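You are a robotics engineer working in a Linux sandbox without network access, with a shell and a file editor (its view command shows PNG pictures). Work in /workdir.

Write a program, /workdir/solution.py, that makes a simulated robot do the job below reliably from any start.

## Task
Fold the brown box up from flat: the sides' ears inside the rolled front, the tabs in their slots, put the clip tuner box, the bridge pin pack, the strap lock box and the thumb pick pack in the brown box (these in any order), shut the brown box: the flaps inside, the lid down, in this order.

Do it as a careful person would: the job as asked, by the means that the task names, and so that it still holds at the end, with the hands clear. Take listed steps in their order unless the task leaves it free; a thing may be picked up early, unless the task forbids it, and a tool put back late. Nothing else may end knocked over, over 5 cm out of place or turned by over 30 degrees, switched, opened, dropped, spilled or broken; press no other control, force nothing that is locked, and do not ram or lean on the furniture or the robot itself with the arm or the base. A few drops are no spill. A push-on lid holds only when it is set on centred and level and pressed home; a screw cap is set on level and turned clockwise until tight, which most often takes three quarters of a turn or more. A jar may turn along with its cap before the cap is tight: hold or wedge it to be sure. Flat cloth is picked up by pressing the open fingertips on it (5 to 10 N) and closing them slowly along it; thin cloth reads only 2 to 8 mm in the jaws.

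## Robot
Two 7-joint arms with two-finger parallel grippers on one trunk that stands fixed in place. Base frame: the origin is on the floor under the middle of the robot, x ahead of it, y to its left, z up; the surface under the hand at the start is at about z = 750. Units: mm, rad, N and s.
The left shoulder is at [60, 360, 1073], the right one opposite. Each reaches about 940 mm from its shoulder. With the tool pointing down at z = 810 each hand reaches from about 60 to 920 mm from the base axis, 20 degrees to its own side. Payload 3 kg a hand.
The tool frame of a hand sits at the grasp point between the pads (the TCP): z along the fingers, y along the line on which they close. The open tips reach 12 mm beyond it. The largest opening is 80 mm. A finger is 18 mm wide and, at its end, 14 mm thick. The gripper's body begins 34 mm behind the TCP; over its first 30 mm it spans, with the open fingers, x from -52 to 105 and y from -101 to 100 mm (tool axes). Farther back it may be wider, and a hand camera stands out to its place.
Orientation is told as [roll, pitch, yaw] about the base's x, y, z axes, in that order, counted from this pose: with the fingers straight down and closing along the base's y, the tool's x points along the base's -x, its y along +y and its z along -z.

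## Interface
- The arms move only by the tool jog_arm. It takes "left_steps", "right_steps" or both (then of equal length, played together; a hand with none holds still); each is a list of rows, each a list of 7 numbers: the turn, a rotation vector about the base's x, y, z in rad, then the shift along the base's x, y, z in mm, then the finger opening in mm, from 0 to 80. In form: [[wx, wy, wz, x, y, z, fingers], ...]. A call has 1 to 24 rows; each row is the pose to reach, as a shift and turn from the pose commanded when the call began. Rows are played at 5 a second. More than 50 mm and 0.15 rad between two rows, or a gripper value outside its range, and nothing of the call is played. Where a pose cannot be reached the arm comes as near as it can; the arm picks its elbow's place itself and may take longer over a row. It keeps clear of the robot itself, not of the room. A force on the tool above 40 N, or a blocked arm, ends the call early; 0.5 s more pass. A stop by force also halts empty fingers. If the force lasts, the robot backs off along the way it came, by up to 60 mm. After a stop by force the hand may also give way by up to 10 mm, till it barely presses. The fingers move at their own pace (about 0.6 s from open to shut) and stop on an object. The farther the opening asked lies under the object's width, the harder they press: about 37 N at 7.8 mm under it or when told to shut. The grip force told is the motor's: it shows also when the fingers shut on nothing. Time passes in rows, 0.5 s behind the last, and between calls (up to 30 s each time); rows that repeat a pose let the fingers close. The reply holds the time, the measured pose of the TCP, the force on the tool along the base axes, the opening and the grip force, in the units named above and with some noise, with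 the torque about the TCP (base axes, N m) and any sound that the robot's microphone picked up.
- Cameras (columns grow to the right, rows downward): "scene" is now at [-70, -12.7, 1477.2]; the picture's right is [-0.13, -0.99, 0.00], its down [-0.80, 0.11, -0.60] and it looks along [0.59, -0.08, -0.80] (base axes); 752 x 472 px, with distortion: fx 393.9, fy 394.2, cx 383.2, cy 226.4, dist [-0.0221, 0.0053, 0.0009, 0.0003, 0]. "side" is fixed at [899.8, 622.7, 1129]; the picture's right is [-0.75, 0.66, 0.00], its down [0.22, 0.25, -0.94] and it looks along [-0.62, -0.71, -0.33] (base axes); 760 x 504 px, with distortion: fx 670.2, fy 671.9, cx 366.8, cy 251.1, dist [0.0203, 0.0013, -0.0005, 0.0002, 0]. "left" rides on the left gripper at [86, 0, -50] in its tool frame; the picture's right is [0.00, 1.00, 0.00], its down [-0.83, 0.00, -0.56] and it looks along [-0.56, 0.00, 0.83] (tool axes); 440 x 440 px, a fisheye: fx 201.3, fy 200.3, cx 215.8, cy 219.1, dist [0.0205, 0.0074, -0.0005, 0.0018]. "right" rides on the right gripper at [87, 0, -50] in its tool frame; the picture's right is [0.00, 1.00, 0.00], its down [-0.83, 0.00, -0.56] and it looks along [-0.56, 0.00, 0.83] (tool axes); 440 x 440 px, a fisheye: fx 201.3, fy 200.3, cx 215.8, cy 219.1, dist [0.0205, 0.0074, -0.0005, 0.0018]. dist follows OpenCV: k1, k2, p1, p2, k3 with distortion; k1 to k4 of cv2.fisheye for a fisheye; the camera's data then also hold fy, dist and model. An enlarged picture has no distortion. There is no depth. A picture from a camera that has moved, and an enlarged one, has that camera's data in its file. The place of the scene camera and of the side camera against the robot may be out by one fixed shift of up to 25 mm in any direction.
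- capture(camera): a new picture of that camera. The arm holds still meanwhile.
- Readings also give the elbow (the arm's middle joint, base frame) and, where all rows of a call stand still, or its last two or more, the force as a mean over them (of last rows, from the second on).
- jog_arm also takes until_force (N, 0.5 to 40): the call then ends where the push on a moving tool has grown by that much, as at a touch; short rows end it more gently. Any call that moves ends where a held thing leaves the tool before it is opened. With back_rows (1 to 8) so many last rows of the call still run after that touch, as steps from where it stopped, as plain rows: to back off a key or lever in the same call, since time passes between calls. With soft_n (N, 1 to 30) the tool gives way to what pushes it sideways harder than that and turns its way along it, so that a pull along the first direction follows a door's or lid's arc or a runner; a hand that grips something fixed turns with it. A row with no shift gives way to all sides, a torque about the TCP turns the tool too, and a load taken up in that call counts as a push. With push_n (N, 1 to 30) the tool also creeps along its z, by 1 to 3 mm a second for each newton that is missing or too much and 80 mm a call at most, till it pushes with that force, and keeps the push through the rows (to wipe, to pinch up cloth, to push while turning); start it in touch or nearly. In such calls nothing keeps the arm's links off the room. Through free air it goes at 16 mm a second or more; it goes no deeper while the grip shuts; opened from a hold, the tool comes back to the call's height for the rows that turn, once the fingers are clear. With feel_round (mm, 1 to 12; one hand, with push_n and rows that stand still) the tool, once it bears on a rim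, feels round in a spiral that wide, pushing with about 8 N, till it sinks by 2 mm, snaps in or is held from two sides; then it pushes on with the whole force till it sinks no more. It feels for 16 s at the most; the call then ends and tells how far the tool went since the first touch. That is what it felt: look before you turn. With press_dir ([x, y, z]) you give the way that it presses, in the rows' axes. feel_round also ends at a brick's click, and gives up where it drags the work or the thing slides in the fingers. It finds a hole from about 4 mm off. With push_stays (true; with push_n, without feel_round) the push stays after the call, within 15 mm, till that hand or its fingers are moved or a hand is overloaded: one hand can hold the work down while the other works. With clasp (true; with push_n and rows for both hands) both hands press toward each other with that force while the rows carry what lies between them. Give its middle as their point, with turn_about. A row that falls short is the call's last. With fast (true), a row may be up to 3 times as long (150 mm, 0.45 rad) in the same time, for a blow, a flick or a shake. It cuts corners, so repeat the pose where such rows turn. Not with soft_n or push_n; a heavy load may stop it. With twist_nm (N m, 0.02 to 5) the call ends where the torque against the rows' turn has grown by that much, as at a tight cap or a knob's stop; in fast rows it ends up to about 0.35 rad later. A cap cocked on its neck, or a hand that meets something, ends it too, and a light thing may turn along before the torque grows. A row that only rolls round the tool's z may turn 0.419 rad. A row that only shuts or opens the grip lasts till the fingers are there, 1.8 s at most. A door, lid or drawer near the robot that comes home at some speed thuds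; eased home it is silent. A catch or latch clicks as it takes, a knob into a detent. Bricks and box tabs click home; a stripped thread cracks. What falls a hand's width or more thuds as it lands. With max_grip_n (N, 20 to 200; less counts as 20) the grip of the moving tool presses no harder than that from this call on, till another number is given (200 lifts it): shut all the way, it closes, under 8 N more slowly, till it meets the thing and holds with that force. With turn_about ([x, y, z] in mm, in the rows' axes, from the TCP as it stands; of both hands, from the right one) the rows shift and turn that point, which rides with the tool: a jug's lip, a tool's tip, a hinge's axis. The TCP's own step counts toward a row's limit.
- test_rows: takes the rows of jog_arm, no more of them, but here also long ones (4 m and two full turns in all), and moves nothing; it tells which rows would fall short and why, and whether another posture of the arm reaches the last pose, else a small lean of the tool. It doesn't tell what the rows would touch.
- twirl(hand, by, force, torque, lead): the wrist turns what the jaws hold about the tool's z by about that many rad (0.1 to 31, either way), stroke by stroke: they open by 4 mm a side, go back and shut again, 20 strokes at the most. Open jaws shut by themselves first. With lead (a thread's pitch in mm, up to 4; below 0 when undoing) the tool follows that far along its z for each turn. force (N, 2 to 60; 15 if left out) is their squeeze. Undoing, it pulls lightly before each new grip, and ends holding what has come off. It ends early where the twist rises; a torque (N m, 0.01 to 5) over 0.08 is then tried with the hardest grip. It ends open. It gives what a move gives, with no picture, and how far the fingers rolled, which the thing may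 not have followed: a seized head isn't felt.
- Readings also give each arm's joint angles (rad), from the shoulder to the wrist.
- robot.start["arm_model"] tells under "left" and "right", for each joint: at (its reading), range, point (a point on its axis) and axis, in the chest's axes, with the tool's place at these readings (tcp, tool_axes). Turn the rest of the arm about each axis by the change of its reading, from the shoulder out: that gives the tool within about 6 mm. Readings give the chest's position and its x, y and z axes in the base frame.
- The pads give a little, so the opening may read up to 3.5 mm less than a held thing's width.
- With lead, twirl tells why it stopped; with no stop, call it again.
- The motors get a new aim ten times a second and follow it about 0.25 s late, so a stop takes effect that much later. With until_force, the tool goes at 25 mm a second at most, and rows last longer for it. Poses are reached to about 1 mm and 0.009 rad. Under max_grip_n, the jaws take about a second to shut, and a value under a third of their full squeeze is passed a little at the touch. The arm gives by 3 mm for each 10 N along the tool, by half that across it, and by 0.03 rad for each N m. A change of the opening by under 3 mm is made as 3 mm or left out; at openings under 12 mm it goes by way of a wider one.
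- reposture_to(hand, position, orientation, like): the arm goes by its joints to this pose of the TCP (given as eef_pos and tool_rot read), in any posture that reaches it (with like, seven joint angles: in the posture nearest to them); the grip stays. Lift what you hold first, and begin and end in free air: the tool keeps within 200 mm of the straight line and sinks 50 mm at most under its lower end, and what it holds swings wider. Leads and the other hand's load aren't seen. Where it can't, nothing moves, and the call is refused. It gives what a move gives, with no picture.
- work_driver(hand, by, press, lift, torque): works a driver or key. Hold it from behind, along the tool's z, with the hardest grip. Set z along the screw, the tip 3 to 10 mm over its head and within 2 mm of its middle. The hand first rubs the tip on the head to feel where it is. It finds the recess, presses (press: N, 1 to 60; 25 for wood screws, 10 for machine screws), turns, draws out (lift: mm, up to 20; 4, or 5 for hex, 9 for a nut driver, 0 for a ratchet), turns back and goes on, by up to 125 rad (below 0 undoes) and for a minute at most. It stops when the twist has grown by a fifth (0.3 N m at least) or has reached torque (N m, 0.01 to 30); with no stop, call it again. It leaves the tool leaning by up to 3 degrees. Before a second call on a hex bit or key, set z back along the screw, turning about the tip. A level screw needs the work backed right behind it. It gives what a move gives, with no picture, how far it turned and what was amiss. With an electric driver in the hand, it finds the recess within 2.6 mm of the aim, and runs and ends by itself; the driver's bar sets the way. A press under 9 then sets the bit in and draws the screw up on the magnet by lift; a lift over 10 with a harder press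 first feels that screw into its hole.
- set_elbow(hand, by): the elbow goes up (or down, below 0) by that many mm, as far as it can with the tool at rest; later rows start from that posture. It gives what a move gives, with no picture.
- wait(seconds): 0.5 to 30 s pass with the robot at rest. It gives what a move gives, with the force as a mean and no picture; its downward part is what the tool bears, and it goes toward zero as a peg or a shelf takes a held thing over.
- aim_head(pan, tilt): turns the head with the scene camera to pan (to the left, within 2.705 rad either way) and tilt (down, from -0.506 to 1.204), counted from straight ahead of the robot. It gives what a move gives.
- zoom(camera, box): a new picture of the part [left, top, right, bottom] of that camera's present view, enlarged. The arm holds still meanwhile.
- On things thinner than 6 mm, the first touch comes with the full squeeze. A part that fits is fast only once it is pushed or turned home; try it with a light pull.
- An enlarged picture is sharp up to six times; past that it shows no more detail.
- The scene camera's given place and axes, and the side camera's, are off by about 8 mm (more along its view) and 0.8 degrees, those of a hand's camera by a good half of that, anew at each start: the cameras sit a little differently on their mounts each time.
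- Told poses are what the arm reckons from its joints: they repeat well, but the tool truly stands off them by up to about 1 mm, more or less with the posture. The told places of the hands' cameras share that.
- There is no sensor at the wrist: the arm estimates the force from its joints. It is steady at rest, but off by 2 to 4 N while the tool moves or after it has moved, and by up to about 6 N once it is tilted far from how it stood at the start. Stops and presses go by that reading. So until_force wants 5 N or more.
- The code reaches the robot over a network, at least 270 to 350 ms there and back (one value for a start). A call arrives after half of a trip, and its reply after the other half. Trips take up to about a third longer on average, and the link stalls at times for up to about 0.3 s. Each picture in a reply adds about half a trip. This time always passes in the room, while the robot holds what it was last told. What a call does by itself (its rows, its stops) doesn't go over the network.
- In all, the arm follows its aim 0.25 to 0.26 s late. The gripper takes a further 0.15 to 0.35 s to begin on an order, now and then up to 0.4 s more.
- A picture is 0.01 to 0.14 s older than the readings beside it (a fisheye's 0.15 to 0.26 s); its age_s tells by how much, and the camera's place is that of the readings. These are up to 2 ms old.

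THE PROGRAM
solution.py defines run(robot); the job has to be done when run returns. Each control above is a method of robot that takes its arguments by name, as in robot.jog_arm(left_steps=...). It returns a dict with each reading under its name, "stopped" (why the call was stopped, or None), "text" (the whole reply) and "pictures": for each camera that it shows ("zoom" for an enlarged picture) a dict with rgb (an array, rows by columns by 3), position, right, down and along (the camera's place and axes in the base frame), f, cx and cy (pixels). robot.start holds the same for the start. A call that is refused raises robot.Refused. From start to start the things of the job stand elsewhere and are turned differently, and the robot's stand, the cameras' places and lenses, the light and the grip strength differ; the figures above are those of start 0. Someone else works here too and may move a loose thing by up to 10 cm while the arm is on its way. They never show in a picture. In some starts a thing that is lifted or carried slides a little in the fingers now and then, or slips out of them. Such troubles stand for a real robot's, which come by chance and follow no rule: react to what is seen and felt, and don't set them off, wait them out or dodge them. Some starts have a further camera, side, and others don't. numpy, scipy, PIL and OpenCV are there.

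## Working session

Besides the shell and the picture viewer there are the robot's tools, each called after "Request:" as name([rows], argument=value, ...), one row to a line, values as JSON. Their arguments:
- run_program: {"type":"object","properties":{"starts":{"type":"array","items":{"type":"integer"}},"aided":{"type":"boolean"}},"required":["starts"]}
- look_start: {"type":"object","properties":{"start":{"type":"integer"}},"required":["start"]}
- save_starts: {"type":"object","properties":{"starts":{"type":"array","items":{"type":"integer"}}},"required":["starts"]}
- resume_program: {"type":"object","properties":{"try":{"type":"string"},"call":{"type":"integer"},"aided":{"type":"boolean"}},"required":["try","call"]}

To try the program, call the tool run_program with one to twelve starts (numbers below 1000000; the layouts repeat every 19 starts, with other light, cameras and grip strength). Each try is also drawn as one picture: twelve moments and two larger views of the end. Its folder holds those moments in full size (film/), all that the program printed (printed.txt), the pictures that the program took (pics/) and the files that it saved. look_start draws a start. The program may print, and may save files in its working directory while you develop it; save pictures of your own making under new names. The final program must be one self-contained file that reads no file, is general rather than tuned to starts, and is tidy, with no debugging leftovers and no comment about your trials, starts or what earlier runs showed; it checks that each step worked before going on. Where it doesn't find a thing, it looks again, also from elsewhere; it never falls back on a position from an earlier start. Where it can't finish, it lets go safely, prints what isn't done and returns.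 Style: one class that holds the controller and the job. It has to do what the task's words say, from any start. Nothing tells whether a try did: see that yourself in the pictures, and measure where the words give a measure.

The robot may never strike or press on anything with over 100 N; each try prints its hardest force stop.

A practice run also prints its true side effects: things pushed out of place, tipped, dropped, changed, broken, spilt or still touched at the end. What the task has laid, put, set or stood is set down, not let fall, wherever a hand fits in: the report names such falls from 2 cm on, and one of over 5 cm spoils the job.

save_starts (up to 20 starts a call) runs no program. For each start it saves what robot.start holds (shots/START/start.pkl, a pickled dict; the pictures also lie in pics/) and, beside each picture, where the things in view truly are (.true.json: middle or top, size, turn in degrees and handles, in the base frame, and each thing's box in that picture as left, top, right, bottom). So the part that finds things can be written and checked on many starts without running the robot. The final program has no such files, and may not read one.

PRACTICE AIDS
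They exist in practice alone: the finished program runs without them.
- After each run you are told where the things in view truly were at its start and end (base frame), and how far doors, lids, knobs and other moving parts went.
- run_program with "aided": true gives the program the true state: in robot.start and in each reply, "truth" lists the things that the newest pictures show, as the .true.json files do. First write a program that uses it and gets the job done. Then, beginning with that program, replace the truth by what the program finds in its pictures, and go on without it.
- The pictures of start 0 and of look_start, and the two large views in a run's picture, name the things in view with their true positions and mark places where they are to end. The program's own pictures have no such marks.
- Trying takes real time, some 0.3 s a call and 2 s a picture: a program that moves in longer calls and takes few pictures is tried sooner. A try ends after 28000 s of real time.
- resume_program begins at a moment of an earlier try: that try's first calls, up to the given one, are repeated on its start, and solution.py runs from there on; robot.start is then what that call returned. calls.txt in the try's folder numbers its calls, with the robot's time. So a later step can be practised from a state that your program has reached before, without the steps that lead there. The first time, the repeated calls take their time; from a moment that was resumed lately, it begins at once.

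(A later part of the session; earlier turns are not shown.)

```bash
cd /workdir/fin; wc -l job.py; sed -n 1,420p job.py
```

```text
909 job.py


# ---------------------------------------------------------------- the robot and its job

class BoxPacker:
    """Moves both arms, keeps track of the box and the goods, and does the job step by step."""

    def __init__(self, robot):
        self.robot, self.reading = robot, robot.start
        self.rise = dict.fromkeys(HANDS, 0)  # how much higher each hand truly stands than it is told
        self.aims = {hand: (*self.measured(hand), self.width(hand)) for hand in HANDS}
        self.errors = {hand: np.zeros(6) for hand in HANDS}
        self.box = self.edge = self.work = self.overlying = None
        self.card, self.goods, self.views, self.bumps = {}, {}, [], []
        self.posture, self.clicks = dict(POSTURE), 0

    # ------------------------------------------------------------ moving

    def measured(self, hand):
        turn = Rotation.from_euler('xyz', self.reading[hand + '_tool_rot']).as_matrix()
        return self.reading[hand + '_eef_pos'] + self.rise[hand] * UP, turn @ DOWN

    def width(self, hand):
        return self.reading[hand + '_width']

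    def height(self, hand):
        """Of the fingertips' lowest edge over the bench."""
        place, axes = self.measured(hand)
        return place[2] - BENCH_Z + 12 * axes[2, 2] - 7 * abs(axes[2, 0])

    def touching(self, hand, level):
        """Corrects the height of a hand whose fingertips press on something at a known level; gives the change."""
        change = np.clip(self.rise[hand] + level - self.height(hand), -.5, 3) - self.rise[hand]
        self.rise[hand] += change
        self.aims[hand] = shifted(self.aims[hand], z=change)
        return change

    def sync(self, hands):
        for hand in hands:
            self.aims[hand] = *self.measured(hand), self.aims[hand][2]

    def play(self, rows, slack=12, **options):
        """Plays a list of poses of the base frame for each hand, up to a touch if one is asked for.

        A hand may fall short of its last pose by slack.
        """
        count = max(map(len, rows.values()))
        while count:
            steps = {}
            for hand, poses in rows.items():
                poses = rows[hand] = poses + poses[-1:] * (count - len(poses))
                place, axes, _ = self.aims[hand]
                steps[hand + '_steps'] = [vec(*rotvec(a @ axes.T), *(p - place), w).tolist() for p, a, w in poses[:24]]
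            self.reading = self.robot.jog_arm(**steps, **options)
            self.clicks += (self.reading.get('heard') or '').count('click')
            stop, short = self.reading['stopped'] or '', 'out of reach' in self.reading['text']
            played = min(count, int(stop.split('row ')[1].split()[0]) if 'row ' in stop else 24)
            self.aims.update({hand: poses[played - 1] for hand, poses in rows.items()})
            if stop or short:
                miss, hand = max((np.linalg.norm(self.aims[hand][0] - self.measured(hand)[0]), hand) for hand in rows)
                self.sync(rows)
                if 'until_force' in options and not short and 'left the tool' not in stop:
                    return
                still_held = 'left the tool' in stop and all(self.width(key) > 1 for key in rows if f'{key} hand' in stop)
                if stop and not still_held or short and miss > slack:
                    raise RuntimeError(stop or f'out of reach of the {hand} hand')
                played -= bool(stop)
            rows = {hand: poses[played:] or poses[-1:] for hand, poses in rows.items()}
            count -= played

    def rows(self, hand, poses, step, turn):
        """Even rows from a hand's aim through poses of the base frame."""
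        rows = [self.aims[hand]]
        for place, axes, opening in poses:
            start, first, _ = rows[-1]
            twist = rotvec(axes @ first.T)
            count = int(np.ceil(max(np.linalg.norm(place - start) / step, np.linalg.norm(twist) / turn, 1e-9)))
            rows += [(start + (place - start) * k, rot(twist * k) @ first, opening)
                     for k in np.arange(1, count + 1) / count]
        return rows[1:]

    def move(self, paths, step=40, frame=None, **options):
        """Moves the hands through poses of the box frame, by at most step mm a row."""
        self.play({hand: self.rows(hand, [in_base(frame or self.box, pose) for pose in poses], step, .14)
                   for hand, poses in paths.items()}, **options)

    def travel(self, paths, frame=None):
        """Moves the hands quickly through free air, turning each wrist the way that it can go."""
        rows = {hand: [] for hand in paths}
        for hand, poses in paths.items():
            start, (yaw, lean) = self.aims[hand][0], yaw_and_lean(hand, self.aims[hand][1])
            for pose in poses:
                place, axes, opening = in_base(frame or self.box, pose)
                last_yaw, last_lean = yaw_and_lean(hand, axes)
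                turn = np.radians(abs(last_yaw - yaw)) + np.linalg.norm(last_lean - lean)
                count = int(np.ceil(max(np.linalg.norm(place - start) / 80, turn / .38, 1e-9)))
                rows[hand] += [(start + (place - start) * k,
                                rot(lean + (last_lean - lean) * k) @ tool(yaw + (last_yaw - yaw) * k), opening)
                               for k in np.arange(1, count + 1) / count]
                if len(poses) > 1:
                    rows[hand].append(rows[hand][-1])
                start, yaw, lean = place, last_yaw, last_lean
        self.play(rows, fast=True)
        self.sync(paths)
        self.ease_elbows()

    def ease_elbows(self, lowest=1080):
        """Lifts the right elbow if it has sunk behind the trunk, and swings the left one out if that arm is cramped."""
        x, _, z = self.reading['right_elbow']
        if x < -120 and z < lowest:
            self.reading = self.robot.set_elbow(hand=RIGHT, by=1190 - z)
        joints = self.reading['left_joint angles']
        if abs(joints[1]) < .35 and joints[3] > 2.75:
            self.reading = self.robot.set_elbow(hand=LEFT, by=-55)

    def aim(self, hand):
        return in_frame(self.box, self.aims[hand])

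    def abreast(self):
        """The far and the near hand when both work side by side, so that the arms do not cross."""
        return HANDS if self.edge['yaw'] > -25 else HANDS[::-1]

    def enter(self, poses):
        """Takes both hands from home to poses over the box, the left one last."""
        self.travel({hand: [waypoint(hand, self.box, poses[hand])] + [poses[hand]] * (hand == RIGHT) for hand in HANDS})
        self.travel({LEFT: [poses[LEFT]]})

    def go_home(self):
        """Takes both hands up and to their ends of the box, the left one first, and resets the elbows."""
        frame = {**self.box, 'yaw': self.edge['yaw']}
        poses = {hand: in_frame(frame, self.aims[hand]) for hand in HANDS}
        above = {hand: shifted(pose, z=max(0, 100 - pose[0][2])) for hand, pose in poses.items()}
        above[LEFT] = roomy(LEFT, frame, above[LEFT])
        away = [hand for hand in HANDS if np.linalg.norm(poses[hand][0] - home(hand, frame)[0]) > 25]
        with suppress(RuntimeError):
            if away:
                ways = {hand: [waypoint(hand, frame, above[hand])] for hand in away}
                self.travel({hand: [above[hand]] + ways[hand] * (hand == LEFT) for hand in away}, frame)
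                self.travel({hand: ways[hand] * (hand == RIGHT) + [home(hand, frame)] for hand in away}, frame)
        for hand in HANDS:
            place, axes, _ = in_base(frame, home(hand, frame))
            drift = np.abs(vec(*self.reading[hand + '_joint angles']) - self.posture[hand])
            if self.height(hand) < 20:
                raise RuntimeError(f'the {hand} hand does not come free')
            if drift[1] > .15 or drift[2] > .7 or np.linalg.norm(self.aims[hand][0] - place) > 30:
                self.reading = self.robot.reposture_to(
                    hand=hand, position=place.tolist(), like=self.posture[hand],
                    orientation=Rotation.from_matrix(axes @ DOWN).as_euler('xyz').tolist())
                self.sync([hand])

    def swing_elbow(self, out):
        self.posture[RIGHT] = ELBOW_OUT if out else POSTURE[RIGHT]
        self.go_home()

    def let_go(self):
        """Sets down what is held, opens the fingers and draws both hands back along them."""
        with suppress(self.robot.Refused):
            self.ease_elbows()
        self.sync(HANDS)
        for hand in [hand for hand in HANDS if 1.5 < self.width(hand) < 14 or self.reading[hand + '_grasp_force'] > 5
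                     and self.width(hand) > 1.5]:
            with suppress(RuntimeError):
                if self.width(hand) > 20:
                    self.move({hand: [shifted(self.aim(hand), z=min(0, 6 - self.height(hand)))]}, 5, until_force=6)
            with suppress(RuntimeError):
                self.move({hand: [opened(self.aim(hand), min(80, max(24, self.width(hand) + 12)))] * 3})
        for hand in HANDS[::-1]:
            with suppress(RuntimeError):
                free = shifted(self.aim(hand), -20 * (self.height(hand) < -2))
                self.move({hand: [free, shifted(free, *(-45 * free[1][:, 2]))]}, 15)
        if 'lid' in self.box:
            with suppress(RuntimeError):
                self.move({LEFT: [shifted(self.aim(LEFT), z=max(0, 250 - self.height(LEFT)))]})

    # ------------------------------------------------------------ looking

    def view(self, hand):
        picture = self.robot.capture(camera=hand)['pictures'][hand]
        return corrected(make_view(hand, picture, self.card.get(hand)), self.errors[hand])

    def survey(self):
        """Finds the blank, the bench's edge and the goods, and calibrates the hand cameras."""
        for head in (None, (0, .9), (.45, .85), (-.45, .85)):
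            if head:
                self.robot.aim_head(pan=head[0], tilt=head[1])
            scene = make_view('scene', self.robot.capture(camera='scene')['pictures']['scene'])
            box = search_box([scene], {'x': 500, 'y': -50, 'yaw': 0}, 350, 66)
            frame = frame_at(box, 0, 70, -np.clip(box['yaw'], -30, 30))
            self.travel({hand: [roomy(hand, frame, (vec(20, y, 290), tool(), 80))]
                         for hand, y in ((LEFT, 210), (RIGHT, -210))}, frame)
            views = [self.view(hand) for hand in HANDS]
            self.box, _, agreement = fit_box(views, search_box(views, box, 120, 30), ['x', 'y', 'yaw'], HANDS)
            contrast, edge = find_edge(views, self.box)
            self.edge = edge if contrast > 50 else self.box
            if agreement < .6:
                continue
            self.go_home()
            views += [self.view(hand) for hand in HANDS]
            self.box, _, agreement = fit_box(views, self.box, ['x', 'y', 'yaw'], HANDS, (20, 14, 12, 12))
            errors = fit_box(views[2:], self.box, [], HANDS, (20, 12, 8, 5, 3, 3))[1]
            self.views = [corrected(view, errors[view['camera']]) for view in views]
            contrast, self.edge = find_edge(self.views, self.box)
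            if agreement > .75 and contrast > 70:
                break
        else:
            raise RuntimeError("the flat box or the bench's edge was not found")
        self.errors, self.card = errors, {view['camera']: view['colour'] for view in views}
        self.overlying = lying_on(self.views[::2], self.box)
        self.work = work_place(frame_at(self.box, 0, min([0, *room_behind(self.box, self.overlying)])), self.edge)
        for name in GOODS:
            self.spot(name, self.views)

    def look(self, expected):
        """Measures the box's place and the angles of the panels that a step should have folded, from higher up if need be."""
        if self.clicks:
            self.box.update(ROLLED)
            expected = {name: angle for name, angle in expected.items() if name not in ROLLED}
        self.views = [self.view(hand) for hand in HANDS]
        box, agreement = refit_box(self.views, self.box, expected)
        if agreement < .6:
            self.travel({hand: [shifted(self.aim(hand), z=120)] for hand in HANDS})
            self.views += [self.view(hand) for hand in HANDS]
            self.go_home()
            box, agreement = refit_box(self.views, self.box, expected)
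        if agreement < .5:
            raise RuntimeError('the box was not found')
        self.goods.update({name: frame_at(box, *place_in(self.box, self.goods[name])) for name in GOODS if self.packed(name)})
        self.box = box

    def spot(self, name, views, around=None, reach=300):
        """Notes where one of the goods lies, if a view shows it round a frame or below its camera.

        A weaker match will do right at that frame, and a distant look leaves a place alone that it confirms.
        """
        found = [find_good(view, name, (around['x'], around['y']) if around else view['position'], reach) for view in views]
        score, good = max(found, key=lambda pair: pair[0])
        seen = score > (.45 if around and distance(around, good) < 15 else .6)
        if seen and (around or name not in self.goods or distance(self.goods[name], good) > 12):
            self.goods[name] = good
        return seen

    def find(self, name):
        """Looks for one of the goods from one place after another."""
        self.go_home()
        if self.spot(name, [self.view(hand) for hand in HANDS]):
            return
        for hand, y in ((RIGHT, -40), (LEFT, 240), (RIGHT, -330), (LEFT, 520)):
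            self.travel({hand: [roomy(hand, self.box, (vec(70, y, 230), tool(), 80))]})
            found = self.spot(name, [self.view(hand)])
            self.go_home()
            if found:
                return
        raise RuntimeError(f'the {name} was not found')

    # ------------------------------------------------------------ doing and checking

    def achieve(self, what, done, step, expected=None, attempts=3):
        """Repeats a step until the cameras show that it is done."""
        for _ in range(attempts):
            if done():
                return
            try:
                step()
                self.go_home()
                self.look(expected or {})
            except (RuntimeError, self.robot.Refused) as trouble:
                print(f'Trouble while trying to {what}: {trouble}')
                self.let_go()
                self.go_home()
                self.look(expected or {})
        if not done():
            raise RuntimeError(f'could not {what}')

    def crease(self, step, expected, share=.6, must_finish=False):
        """Repeats a step until its panels stay folded by a share of the expected angles."""
        def cleared_step():
            nonlocal must_finish
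            if not self.clicks:
                self.clear_way()
            step()
            must_finish = False

        def folded():
            return not must_finish and all(self.box.get(name, 0) > share * angle for name, angle in expected.items())

        self.achieve('fold the ' + ' and '.join(expected), folded, cleared_step, expected, 4)

    def run(self):
        jobs = [('folding the box up', self.fold_up), ('packing the goods', self.pack), ('shutting the box', self.shut)]
        try:
            while jobs:
                jobs[0][1]()
                jobs.pop(0)
        except (RuntimeError, self.robot.Refused) as trouble:
            print(f'Not done: {", ".join(name for name, _ in jobs)} ({trouble}).')
            if self.box:
                with suppress(RuntimeError, self.robot.Refused):
                    self.let_go()
                    self.go_home()

    def fold_up(self):
        """Creases each panel far enough to stay, rolls the front over the ears and latches it."""
        self.survey()
        self.achieve("bring the blank to the bench's edge", self.overhangs, self.push_to_edge, attempts=6)
        self.crease(self.hook_near_side, {'near side': 44}, .42)
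        self.box['near side'] = max(38, self.box['near side'])  # the cameras see this panel end on and read it low
        self.achieve('push the blank back', lambda: place_in(self.box, self.work)[0] < 12, self.push_back)
        self.work = frame_at(self.work, 0, place_in(self.work, self.box)[1])
        self.crease(partial(self.tilt, 1, SIDE_X, 30, 80, 14, 50, 60), {'far side': 16}, .45)
        self.crease(partial(self.fold, 1, 'side', 55, 0, 95), {'far side': 50})
        self.crease(self.fold_wings, {'near wing': 91, 'far wing': 91}, .92)
        self.swing_elbow(out=self.abreast() != HANDS)
        for g, name, top in ((-1, 'near side', 163), (1, 'far side', 158)):
            self.crease(partial(self.fold, g, 'side', 15, 40, top), {name: 83}, .8, True)
        self.swing_elbow(out=False)
        self.crease(partial(self.fold_ears, -1), {'near front ear': 84, 'far front ear': 84}, .4, True)
        self.crease(self.tilt_over_front, {'front': 18}, .45)
        self.achieve('roll the front in', lambda: self.clicks, self.roll_front, SPRUNG, 5)
        self.crease(partial(self.fold_ears, 1), {'near back ear': 85, 'far back ear': 85}, .4, True)
        self.crease(self.fold_flap, {'flap': 62})

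    def pack(self):
        for _ in range(8):
            for name in GOODS:
                if name not in self.goods:
                    self.find(name)
            loose = [name for name in GOODS if not self.packed(name)]
            if not loose:
                return
            name = min(loose, key=lambda name: self.awkwardness(name, self.grip_for(name)))
            self.achieve(f'pack the {name}', partial(self.packed, name), partial(self.put_in, name), attempts=8)
        raise RuntimeError('the goods do not stay in the box')

    def shut(self):
        self.swing_elbow(out=True)
        self.achieve('raise the lid', lambda: self.lid_angle() > 12, self.raise_lid, {'back': 30})
        self.achieve('swing the lid over', lambda: self.lid_angle() > 150, self.close_lid, SHUT)
        self.achieve('press the lid down', self.lid_is_down, self.press_lid)

    # ------------------------------------------------------------ placing the blank

    def overhangs(self):
        (x, _, yaw), (least, most) = place_in(self.edge, self.box), hooking_range(self.edge)
        return least < x < most and abs(yaw) < 2.5 and not self.shift(9)

    def shift(self, slack=0):
        """How far the blank is to be pushed lengthwise now.

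        It is drawn out from under things first; else it goes toward its place, but not by a trifle, off the bench
        or deeper into it.
        """
        shift = place_in(slide_plan(self.box, self.edge)[0][-1], self.work)[1]
        before, after = (place_in(self.edge, frame_at(self.box, 0, y))[0] for y in (0, shift))
        trifle = -np.interp(self.work['x'], (380, 440), (12, 33)) - slack < shift < 33 + slack
        shift *= not trifle and 60 < after < before + abs(shift) / 7
        room = min(room_behind(self.box, self.overlying), default=1e3)
        return min(shift, room - 25) if -120 < room < 0 else shift * (shift < room)

    def crowding(self, frames, pose):
        """A cost for what has been seen or felt where the fingertips of a pose would stand on the bench."""
        patches = [fingertips(frame, pose, 5) for frame in frames]
        bare = min([self.free(patch) for patch in patches if to_frame(self.edge, patch)[:, 0].min() > 10], default=1)
        spots = [frame_at(frame, *pose[0][:2]) for frame in frames]
        return (5000 * max(0, .96 - bare) + 1000 * any(meets(self.overlying, spot, 50, 34) for spot in spots)
                + 2000 * sum(meets([bump], spots[0], 12, 12) for bump in self.bumps))

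    def end_contact(self, shift):
        """The fingers for a lengthwise shift, moved a little aside if their place is crowded."""
        return min((partial(behind_blank, shift, x) for x in (0, -7, 7)),
                   key=lambda fingers: self.crowding([self.box], fingers(8, 0)))

    def contacts(self):
        """The contacts for the slide to the edge that have free room, lie within easy reach and far apart."""
        def cost(hand, contact):
            pose = beside_blank(hand, contact, 8, 0)
            reaches = [reach_to(hand, frame, *(pose[0] - 210 * pose[1][:, 2])[:2]) for frame in frames]
            return (np.interp(min(reaches) - NEAREST[hand], (-300, -35, 20), (5000, 170, 0)) + max(0, max(reaches) - 740)
                    + np.interp(abs(contact[1]), (0, 70, 340), (160, 27, 0)) + self.crowding(frames, pose))

        frames, choices = slide_plan(self.box, self.edge)
        return min(choices, key=lambda choice: sum(cost(*item) for item in choice.items()))

    def way(self):
        """Points of the bench that the blank or the fingers have yet to pass over."""
        frames, fingers = [self.box], []
        if self.box.get('near side', 0) < 25:
            shift = self.shift()
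            frames = [frame_at(self.box, 0, y) for y in arc(0, shift, 30)]
            frames += slide_plan(frames[-1], self.edge)[0]
            if shift:
                fingers = [fingertips(self.box, self.end_contact(shift)(8, 0))]
            else:
                fingers = [fingertips(frame, beside_blank(*item, 8, 0)) for item in self.contacts().items() for frame in frames]
        back = 0 if 'far side' in self.box else place_in(frames[-1], self.work)[0]
        return np.vstack([swept(frames + with_room(frames[-1]) + with_room(frame_at(frames[-1], back, 0))), *fingers])

    def skim(self, fingers):
        """Lowers fingertips beside the blank and feels for the bench; gives the heights to ask for that just clear it."""
        def poses(*heights):
            return {hand: [finger(z) for z in heights] for hand, finger in fingers.items()}

        try:
            self.travel({hand: [roomy(hand, self.box, finger(60)), finger(50)] for hand, finger in fingers.items()})
            for _ in range(2):
                self.move(poses(6), 5, until_force=8)
                if not self.reading['stopped']:
                    break
            else:
                raise RuntimeError(self.reading['stopped'])
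            feeling = [hand for hand in fingers if to_frame(self.edge, self.aims[hand][0])[0] > 30]
            self.move({hand: [finger(z) for z in arc(4.5, -3.5 if hand in feeling else 1.5, 1)]
                       for hand, finger in fingers.items()})
            past_the_end = [hand for hand in fingers if self.height(hand) < -2.5]
            for hand in fingers:
                if self.height(hand) > (1.8 if hand in feeling else 3):
                    raise RuntimeError(f'the {hand} hand came down on something')
                if hand in feeling and hand not in past_the_end:
                    self.touching(hand, 0)
        except RuntimeError as trouble:
            self.bumps += [to_base(self.box, finger(0)[0]) for hand, finger in fingers.items() if hand in str(trouble)]
```

```bash
cd /workdir/fin; sed -n 420,700p job.py
```

```text
            self.bumps += [to_base(self.box, finger(0)[0]) for hand, finger in fingers.items() if hand in str(trouble)]
            raise
        self.move(poses(4, 1.5, 1.5))
        return {hand: (3 if hand in past_the_end else 2.3) - self.height(hand) for hand in fingers}

    def push_to_edge(self):
        self.clear_way()
        if self.shift():
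            self.push_along(self.shift())
        else:
            self.push_sideways()

    def push_sideways(self):
        """Slides and turns the blank with two fingertips far apart on its outline."""
        def finger(hand, gap, z):
            return beside_blank(hand, contacts[hand], gap, z)

        frames, contacts = slide_plan(self.box, self.edge)[0], self.contacts()
        self.swing_elbow(out=contacts[LEFT][0] < 0)
        self.posture = dict(POSTURE)
        z = self.skim({hand: partial(finger, hand, 8) for hand in HANDS})
        self.move({hand: [finger(hand, 8, z[hand])] for hand in HANDS})
        paths = {hand: [in_base(frame, finger(hand, 0, z[hand])) for frame in frames] for hand in HANDS}
        count = 1 + int(max(np.linalg.norm(path[1][0] - path[2][0]) for path in paths.values()) / 10)
        self.play({hand: self.rows(hand, path[:1], 6, 1) + [
            (a[0] + (b[0] - a[0]) * k, b[1], 0) for a, b in zip(path, path[1:]) for k in np.arange(1, count + 1) / count]
            for hand, path in paths.items()})
        self.box.update(frames[-1])
        self.move({hand: [finger(hand, 6, z[hand] + 3), finger(hand, 6, 40)] for hand in HANDS}, 30)

    def push_along(self, shift):
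        """Slides the blank lengthwise with two fingertips on its end."""
        hand, fingers = RIGHT if shift > 0 else LEFT, self.end_contact(shift)
        z = self.skim({hand: partial(fingers, 8)})[hand]
        self.move({hand: [fingers(8, z), fingers(-abs(shift), z), fingers(6 - abs(shift), z + 3)]}, 10)
        self.box.update(frame_at(self.box, 0, shift))

    def push_back(self):
        """Pushes the blank away from the edge by its raised near side, turning it square as far as the ear lets it."""
        self.clear_way()
        side = partial(against, (-SIDE_X, 70, HALF), NEAR, self.box['near side'], SIDE_D, 5, 80, 14)
        shift, _, turn = place_in(self.box, self.work)
        hand = max(HANDS, key=lambda hand: reach_to(hand, self.box, -120, 70))
        self.travel({hand: [waypoint(hand, self.box, side(-12)), shifted(side(-12), z=50)]})
        self.move({hand: [side(-12)]}, 25)
        self.box.update(frame_at(self.box, shift, 0, turn - 1.8))
        self.move({hand: [side(0), shifted(side(0), -26)]}, 12)

    # ------------------------------------------------------------ folding

    def pin_down(self, hand, pin, others):
        """Pins board to the bench with about 20 N while the other hand moves; pin gives the pose for a height."""
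        self.move({hand: [pin(z) for z in (15, 7, 4, -1, -4.4, -4.4)], **others}, 25)
        if self.touching(hand, 3.3) > .8:
            self.move({hand: [pin(-4.4)]})

    def hook_near_side(self):
        """Folds the overhanging near side up from below while the left hand pins the floor."""
        def hook(angle, bite=3.5):
            return against((-SIDE_X, y, HALF), NEAR, angle, SIDE_D, 25, 0, bite=bite, floor=-50)

        y = np.clip(-40 - self.box['y'], -40, 60)
        pin = partial(tips, 10, min(y + 30, 50), FAR, 16, 80)
        self.enter({LEFT: pin(45), RIGHT: shifted(hook(0, -11), z=60)})
        self.pin_down(LEFT, pin, {RIGHT: [shifted(hook(0, -11), z=z) for z in (30, 12, 8)] + [hook(0, -5)]})
        self.move({RIGHT: [hook(0, -2), hook(0, 1)] + [hook(angle) for angle in (4, *arc(13, 88), 88)]}, 28)
        self.move({RIGHT: [hook(angle, 0) for angle in (75, 60, 45)] + [hook(38, -14)]})

    def tilt(self, g, hinge_x, pin_y, opening, lean, top, y):
        """Starts a crease: pins a far (g = 1) or near panel and tilts the blank up by its other side."""
        def hook(angle, bite=2, give=10):
            c, s = cos_sin(angle)
            hinge = g * (hinge_x - (SIDE_X + hinge_x) * c), y, HALF + (SIDE_X + hinge_x) * s
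            return against(hinge, out, side + angle + give, SIDE_D, 25 + .35 * angle, 0, 40, bite, 5, g < 0)

        out, side = (NEAR, self.box['near side']) if g > 0 else (FAR, self.box['far side'])
        pin = partial(tips, g * (hinge_x + 13), pin_y, 180 - out, lean, opening)
        other, hand = self.abreast() if hinge_x == SIDE_X else HANDS
        while y > -30 and (reach_to(hand, self.box, -g * 216, y) > 780
                           or outward_yaw(hand, frame_at(self.box, -g * 96, y)) > 58.5):
            y, top = y - 5, top + .4
        self.enter({other: pin(70), hand: shifted(hook(0, -24, 0), z=60)})
        self.ease_elbows(1170)
        self.pin_down(other, pin, {hand: [shifted(hook(0, -21, 0), z=13), hook(0, -10, 0)]})
        self.move({hand: [hook(0, 0, 6), hook(0, 3, 22), hook(3, 3, 18)]
                   + [hook(angle) for angle in (*arc(8, top, 8), top)]}, 30, slack=35)
        self.move({hand: [hook(angle, 0, 3) for angle in arc(top - 10, 15, 10)] + [hook(10, -15, 0), shifted(hook(0, -21, 0), z=6)]}, 45)
        self.move({other: [pin(17)]}, 6)

    def fold(self, g, kind, y, opening, top, from_home=True):
        """Folds the far (g = 1) or near side or wing to an angle while the other hand pins the blank."""
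        def hook(angle, bite=3.5):
            lean = np.interp(angle, (16, 30, 70, 125), (7, 8, 14, 20) if g > 0 else (13, 18, 18, 21))
            overlaps = (12, -3, -3, -3) if kind == 'side' else (12, 9, 7, 7 if g > 0 else 2)
            return against((g * hinge_x, y + stagger, HALF), out, angle, depth, lean, opening,
                           np.interp(angle, (100, 132, 150, 163), overlaps), bite, 1.5 if angle < 90 else -5)

        hand, other = self.abreast()[::g]
        out, name = (FAR, 'far ' + kind) if g > 0 else (NEAR, 'near ' + kind)
        hinge_x, depth, spread, clear = (SIDE_X, SIDE_D, 80, 70) if kind == 'side' else (WING_X, WING_D, 60, 62)
        stagger, hold = (23 if hand == LEFT else -23, 6) if top > 120 else (0, 1)
        pin_x = -12 * g if g > 0 or self.box['far ' + kind] > 65 else 22 if kind == 'side' else 26
        pin = partial(tips, pin_x, y - stagger, 180 - out, 17 + g, spread)
        first, rest, gap = self.box[name], .52 * top - 4, 7.5 if g > 0 else 11
        above = {hand: shifted(hook(first, -gap), z=clear - 7), other: pin(clear)}
        if from_home:
            self.enter(above)
        else:
            self.travel({key: [pose] for key, pose in above.items()})
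        self.pin_down(other, pin, {hand: [shifted(hook(first, -gap), z=10), hook(first, 1.5 - gap)]})
        try:
            self.move({hand: [hook(first, -3), hook(first, 1)] + [hook(angle) for angle in arc(first + 6, top)]
                       + [hook(top)] * hold}, 28)
        except RuntimeError:
            if kind == 'side':  # a wing stops the hand only once it lies flat
                raise
        self.move({hand: [hook(angle, 0) for angle in arc(top - 14, rest, 17)] + [hook(rest - 4, -12)]})
        free = hook(rest - 4, -14)
        self.move({hand: [shifted(free, z=max(10, clear + 14 - free[0][2]))], other: [pin(clear)]})
        if kind == 'side' and top > 120:
            self.box.update({ear: -28 for ear, panel in PANELS.items() if panel[0] == name})

    def fold_wings(self):
        """Starts the creases of the wings that are low, further if they have been started before, and overfolds them."""
        near_y = np.interp(reach_to(LEFT, self.box, -77, 225), (300, 330), (205, 225))
        for g, name, pin_y, top, y in ((1, 'far wing', 240, 60, 72), (-1, 'near wing', near_y, 58, 62)):
            angle = self.box.get(name, 0)
            if angle < 25:
                self.crease(partial(self.tilt, g, WING_X, pin_y, 60, 5, top + 5 * (angle > 5), y), {name: 18}, .45, True)
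        low = [g for g, name in ((-1, 'near wing'), (1, 'far wing')) if self.box[name] < 84.5]
        for g in low:
            self.fold(g, 'wing', 240, 20, 169 if g > 0 else 174, g == low[0])

    def fold_ears(self, f):
        """Overfolds the front (f = -1) or back ears inward while the other hand holds the box."""
        def finger(g, angle, up=0, gap=0):
            c, s = cos_sin(angle)
            x, y = (vec(g * SIDE_X, f * EAR_Y) + 42 * vec(-g * s, f * c)
                    + (HALF + gap + 15.3 * abs(c) + 8.5 * abs(s)) * vec(g * c, f * s))
            return tips(x, y, out, lean, 0, z + up)

        hand, out, lean, z, top = (RIGHT, FRONT, 14, 18, 160) if f < 0 else (LEFT, BACK, 22, 23, 178)
        pin = partial(tips, 0, 120, FAR, 0, 80)
        if f < 0:
            self.travel({RIGHT: [finger(1, -45, 70, 8)], LEFT: [pin(120), pin(62)]})
            self.pin_down(LEFT, pin, {RIGHT: [finger(1, -45, 20, 8), finger(1, -45, 0, 8)]})
        else:
            self.square_up(0)
            self.travel({LEFT: [finger(1, -45, 45, 8)]})
        for g in (1, -1):
            self.move({hand: [finger(g, -45, 45, 8)] * (g < 0) + [finger(g, -45, 0, 8)]
                       + [finger(g, angle) for angle in [*arc(-45, top, 20)] + [top] * 5 + [*arc(top - 25, 90, 25)]]
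                       + [finger(g, 80, 10, 3), finger(g, 80, 45, 3)]}, 32)
        if f > 0:
            self.release(RIGHT, 30)

    def grip(self, hand, pose, opening, others):
        """Takes hold of a wall from above, while the other hand travels."""
        self.travel({hand: [opened(shifted(pose, z=50), opening)], **others})
        self.move({hand: [opened(pose, opening)]}, 25)
        self.move({hand: [pose] * 2})
        if not 1.2 < self.width(hand) < 14:
            raise RuntimeError('the wall is not between the fingers')

    def square_up(self, deeper):
        """Takes the box by its rolled front and slides it to its place, or that much deeper into the bench."""
        self.grip(RIGHT, FRONT_GRIP, 34, {})
        self.box.update(frame_at(self.work, deeper, 0))
        self.move({RIGHT: [FRONT_GRIP]}, 15)

    def release(self, hand, opening):
        free = opened(self.aim(hand), opening)
        self.move({hand: [free, free, shifted(free, z=50)]})

    def tilt_over_front(self):
        """Starts the front's crease: pins the front and tilts the blank up by a wing."""
        def lifted(angle):
            return hinged(hinged(wing, BACK_Y, min(1, angle / 20)), FRONT_Y, angle)

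        wing, pin = (vec(WING_X, 270, 27), facing(BACK, 24), 0), partial(tips, 0, -122, FRONT, 20, 40)
        self.grip(LEFT, wing, 30, {RIGHT: [pin(60)]})
        self.pin_down(RIGHT, pin, {})
        self.move({LEFT: [lifted(angle) for angle in [3, *arc(8, 49, 6)] + [49] * 12 + [*arc(43, 17, 6)]]}, 48)
        self.move({RIGHT: [pin(z) for z in (3, 30, 70)], LEFT: [lifted(angle) for angle in (17, 17, 12, 7, 2, 0)]})
        self.release(LEFT, 30)

    def roll_front(self):
        """Folds the front up over the ears, rolls it inward and presses its tabs into their slots."""
        def outer(angle, bite=4):
            return against((0, FRONT_Y, HALF), FRONT, angle, 105.3, np.interp(angle, (50, 90), (25, 20)), 0, bite=bite)

        def upper(angle, bite=3):
            return against((0, -88.5, 51.3), FRONT, angle, 52, 20, 0, 13, bite)

        def astride(y, z, lean):
            return at((0, y, z), tool(0, lean, FRONT), (0, -22, 12), 44)

        self.clear_way()
        side, first = (vec(69.5, 45, 37), facing(BACK, 20), 0), self.box['front']
        if self.box.get('top', 0) < 25:
            self.grip(LEFT, side, 44, {RIGHT: [shifted(outer(first, -14), z=30)]})
            self.move({RIGHT: [outer(first, bite) for bite in (-14, -3, 1)] + [outer(angle) for angle in arc(first + 5, 92, 9)]
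                       + [upper(110), upper(125)] + [fingertip(FRONT, -65, z, 10) for z in [72, 62, 55] + [50.5] * 6]}, 28)
            self.move({RIGHT: [fingertip(FRONT, -65, 65, 10), upper(130, 0), upper(115, 0), outer(85, 0), outer(70, 0),
                               outer(60, -10), shifted(outer(60, -10), y=-25, z=20)]})
            self.travel({RIGHT: [astride(-195, 95, 20)]})
        else:
            self.grip(LEFT, side, 44, {RIGHT: [astride(-195, 95, 20)]})
        self.move({RIGHT: [astride(*pose) for pose in ((-195, 50, 25), (-150, 55, 25), (-115, 48, 25), (-102, 41, 25),
                                                       (-94, 35, 23), (-93.5, 31, 14), (-93.5, 28, 7))]}, 22)
        free = opened(side, 30)
        self.move({LEFT: [free, free, shifted(free, z=45), shifted(free, y=90, z=80)]})
        self.latch()

    def latch(self):
        """Squeezes the rolled front flat, then presses on it in a loose hold until the tabs click, and once more."""
        def fingers(z, opening):
            return vec(0, -71.5, z + 12), tool(), opening

        def press(depth, opening):
            with suppress(RuntimeError):
                self.move({RIGHT: [fingers(12, 15)] * 2 + [fingers(z, opening) for z in (12, 12, depth, depth, depth, 7)]}, 3)

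        self.move({RIGHT: [fingers(29, 44), fingers(29, 27), fingers(29, 27), fingers(12, 27)]}, 8)
        for _ in range(5):
            self.move({RIGHT: [fingers(12, 0)] * 3})
            if self.width(RIGHT) < 10.5:
                break
            self.move({RIGHT: [fingers(12, min(80, self.width(RIGHT) + 6))] * 2})
        for depth, opening in ((2, 9.3), (1, 8.6), (0, 8), (0, 9.9), (0, 8.3)):
            if self.clicks < 2:
                press(depth, opening)
        press(0, 15)
        self.release(RIGHT, 80)
        self.box.update(frame_at(self.box, 0, 16.8))

    def fold_flap(self):
        """Pitches the box until the left hand can take the flat flap, then overfolds the flap."""
        def pitched(pose, angle):
            return shifted(hinged(pose, -93, angle, 0), z=.6 * angle)

        ready, shares = pitched(flap_grip(80, 42), 30), np.arange(1, 9) / 8
        self.square_up(np.clip(440 - self.work['x'], 0, 40))
        self.travel({LEFT: [(vec(0, 330, 330), tool(0, 30, BACK), 80), ready]})
        self.move({RIGHT: [pitched(FRONT_GRIP, angle) for angle in arc(7, 30, 7)]}, 15)
        self.move({LEFT: [pitched(flap_grip(80), 30)]}, 25)
        self.move({LEFT: [pitched(flap_grip(), 30)] * 2})
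        self.move({RIGHT: [pitched(FRONT_GRIP, 30 - 30 * k) for k in shares],
                   LEFT: [pitched(on_flap(flap_grip(), 70 * k, 8 * k), 30 - 30 * k) for k in shares]}, 48)
        free = opened(FRONT_GRIP, 30)
        self.move({RIGHT: [free, free, shifted(free, z=70), shifted(free, y=-80, z=100)]})
        self.move({LEFT: [on_flap(flap_grip(), angle, 8) for angle in [*arc(70, 120, 7)] + [120] * 10 + [*arc(120, 62, 7)]]
                   + [on_flap(flap_grip(20, back), 62, 8) for back in (0, 0, 60)]})

    # ------------------------------------------------------------ the goods

    def packed(self, name):
        if name not in self.goods:
            return False
        x, y, _ = to_frame(self.box, good_corners(name, self.goods[name])).T
        return abs(x).max() < 63 and -78 < y.min() and y.max() < 85

    def hand_for(self, good):
        return RIGHT if place_in(self.box, good)[1] < 80 else LEFT

    def obstacles(self, name):
        """Points of the raised panels, of the goods other than one and of what the fingers have come down on."""
        borders = box_borders(self.box)[0]
        return np.vstack([borders[borders[:, 2] > BENCH_Z + 8], *self.bumps, *self.goods[name].get('bumps', []),
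                          *[good_outline(other, good) for other, good in self.goods.items() if other != name]])

    def awkwardness(self, name, grip):
        """0 for a grip that suits the packing, 1 for one that only serves to shift the thing, more without finger room."""
        return 2 * cramps(self.obstacles(name), grip) + bool(grip['lean'] or grip['across'] != GOODS[name][2])

    def grip_for(self, name, lean=0):
        """The best grip on one of the goods, leaning at least as asked."""
        good = self.goods[name]
        hand = self.hand_for(good)
        lean = max(lean, needed_lean(hand, good), key=abs)
        yaw = outward_yaw(hand, good) if lean else 45 if hand == RIGHT else -45
```

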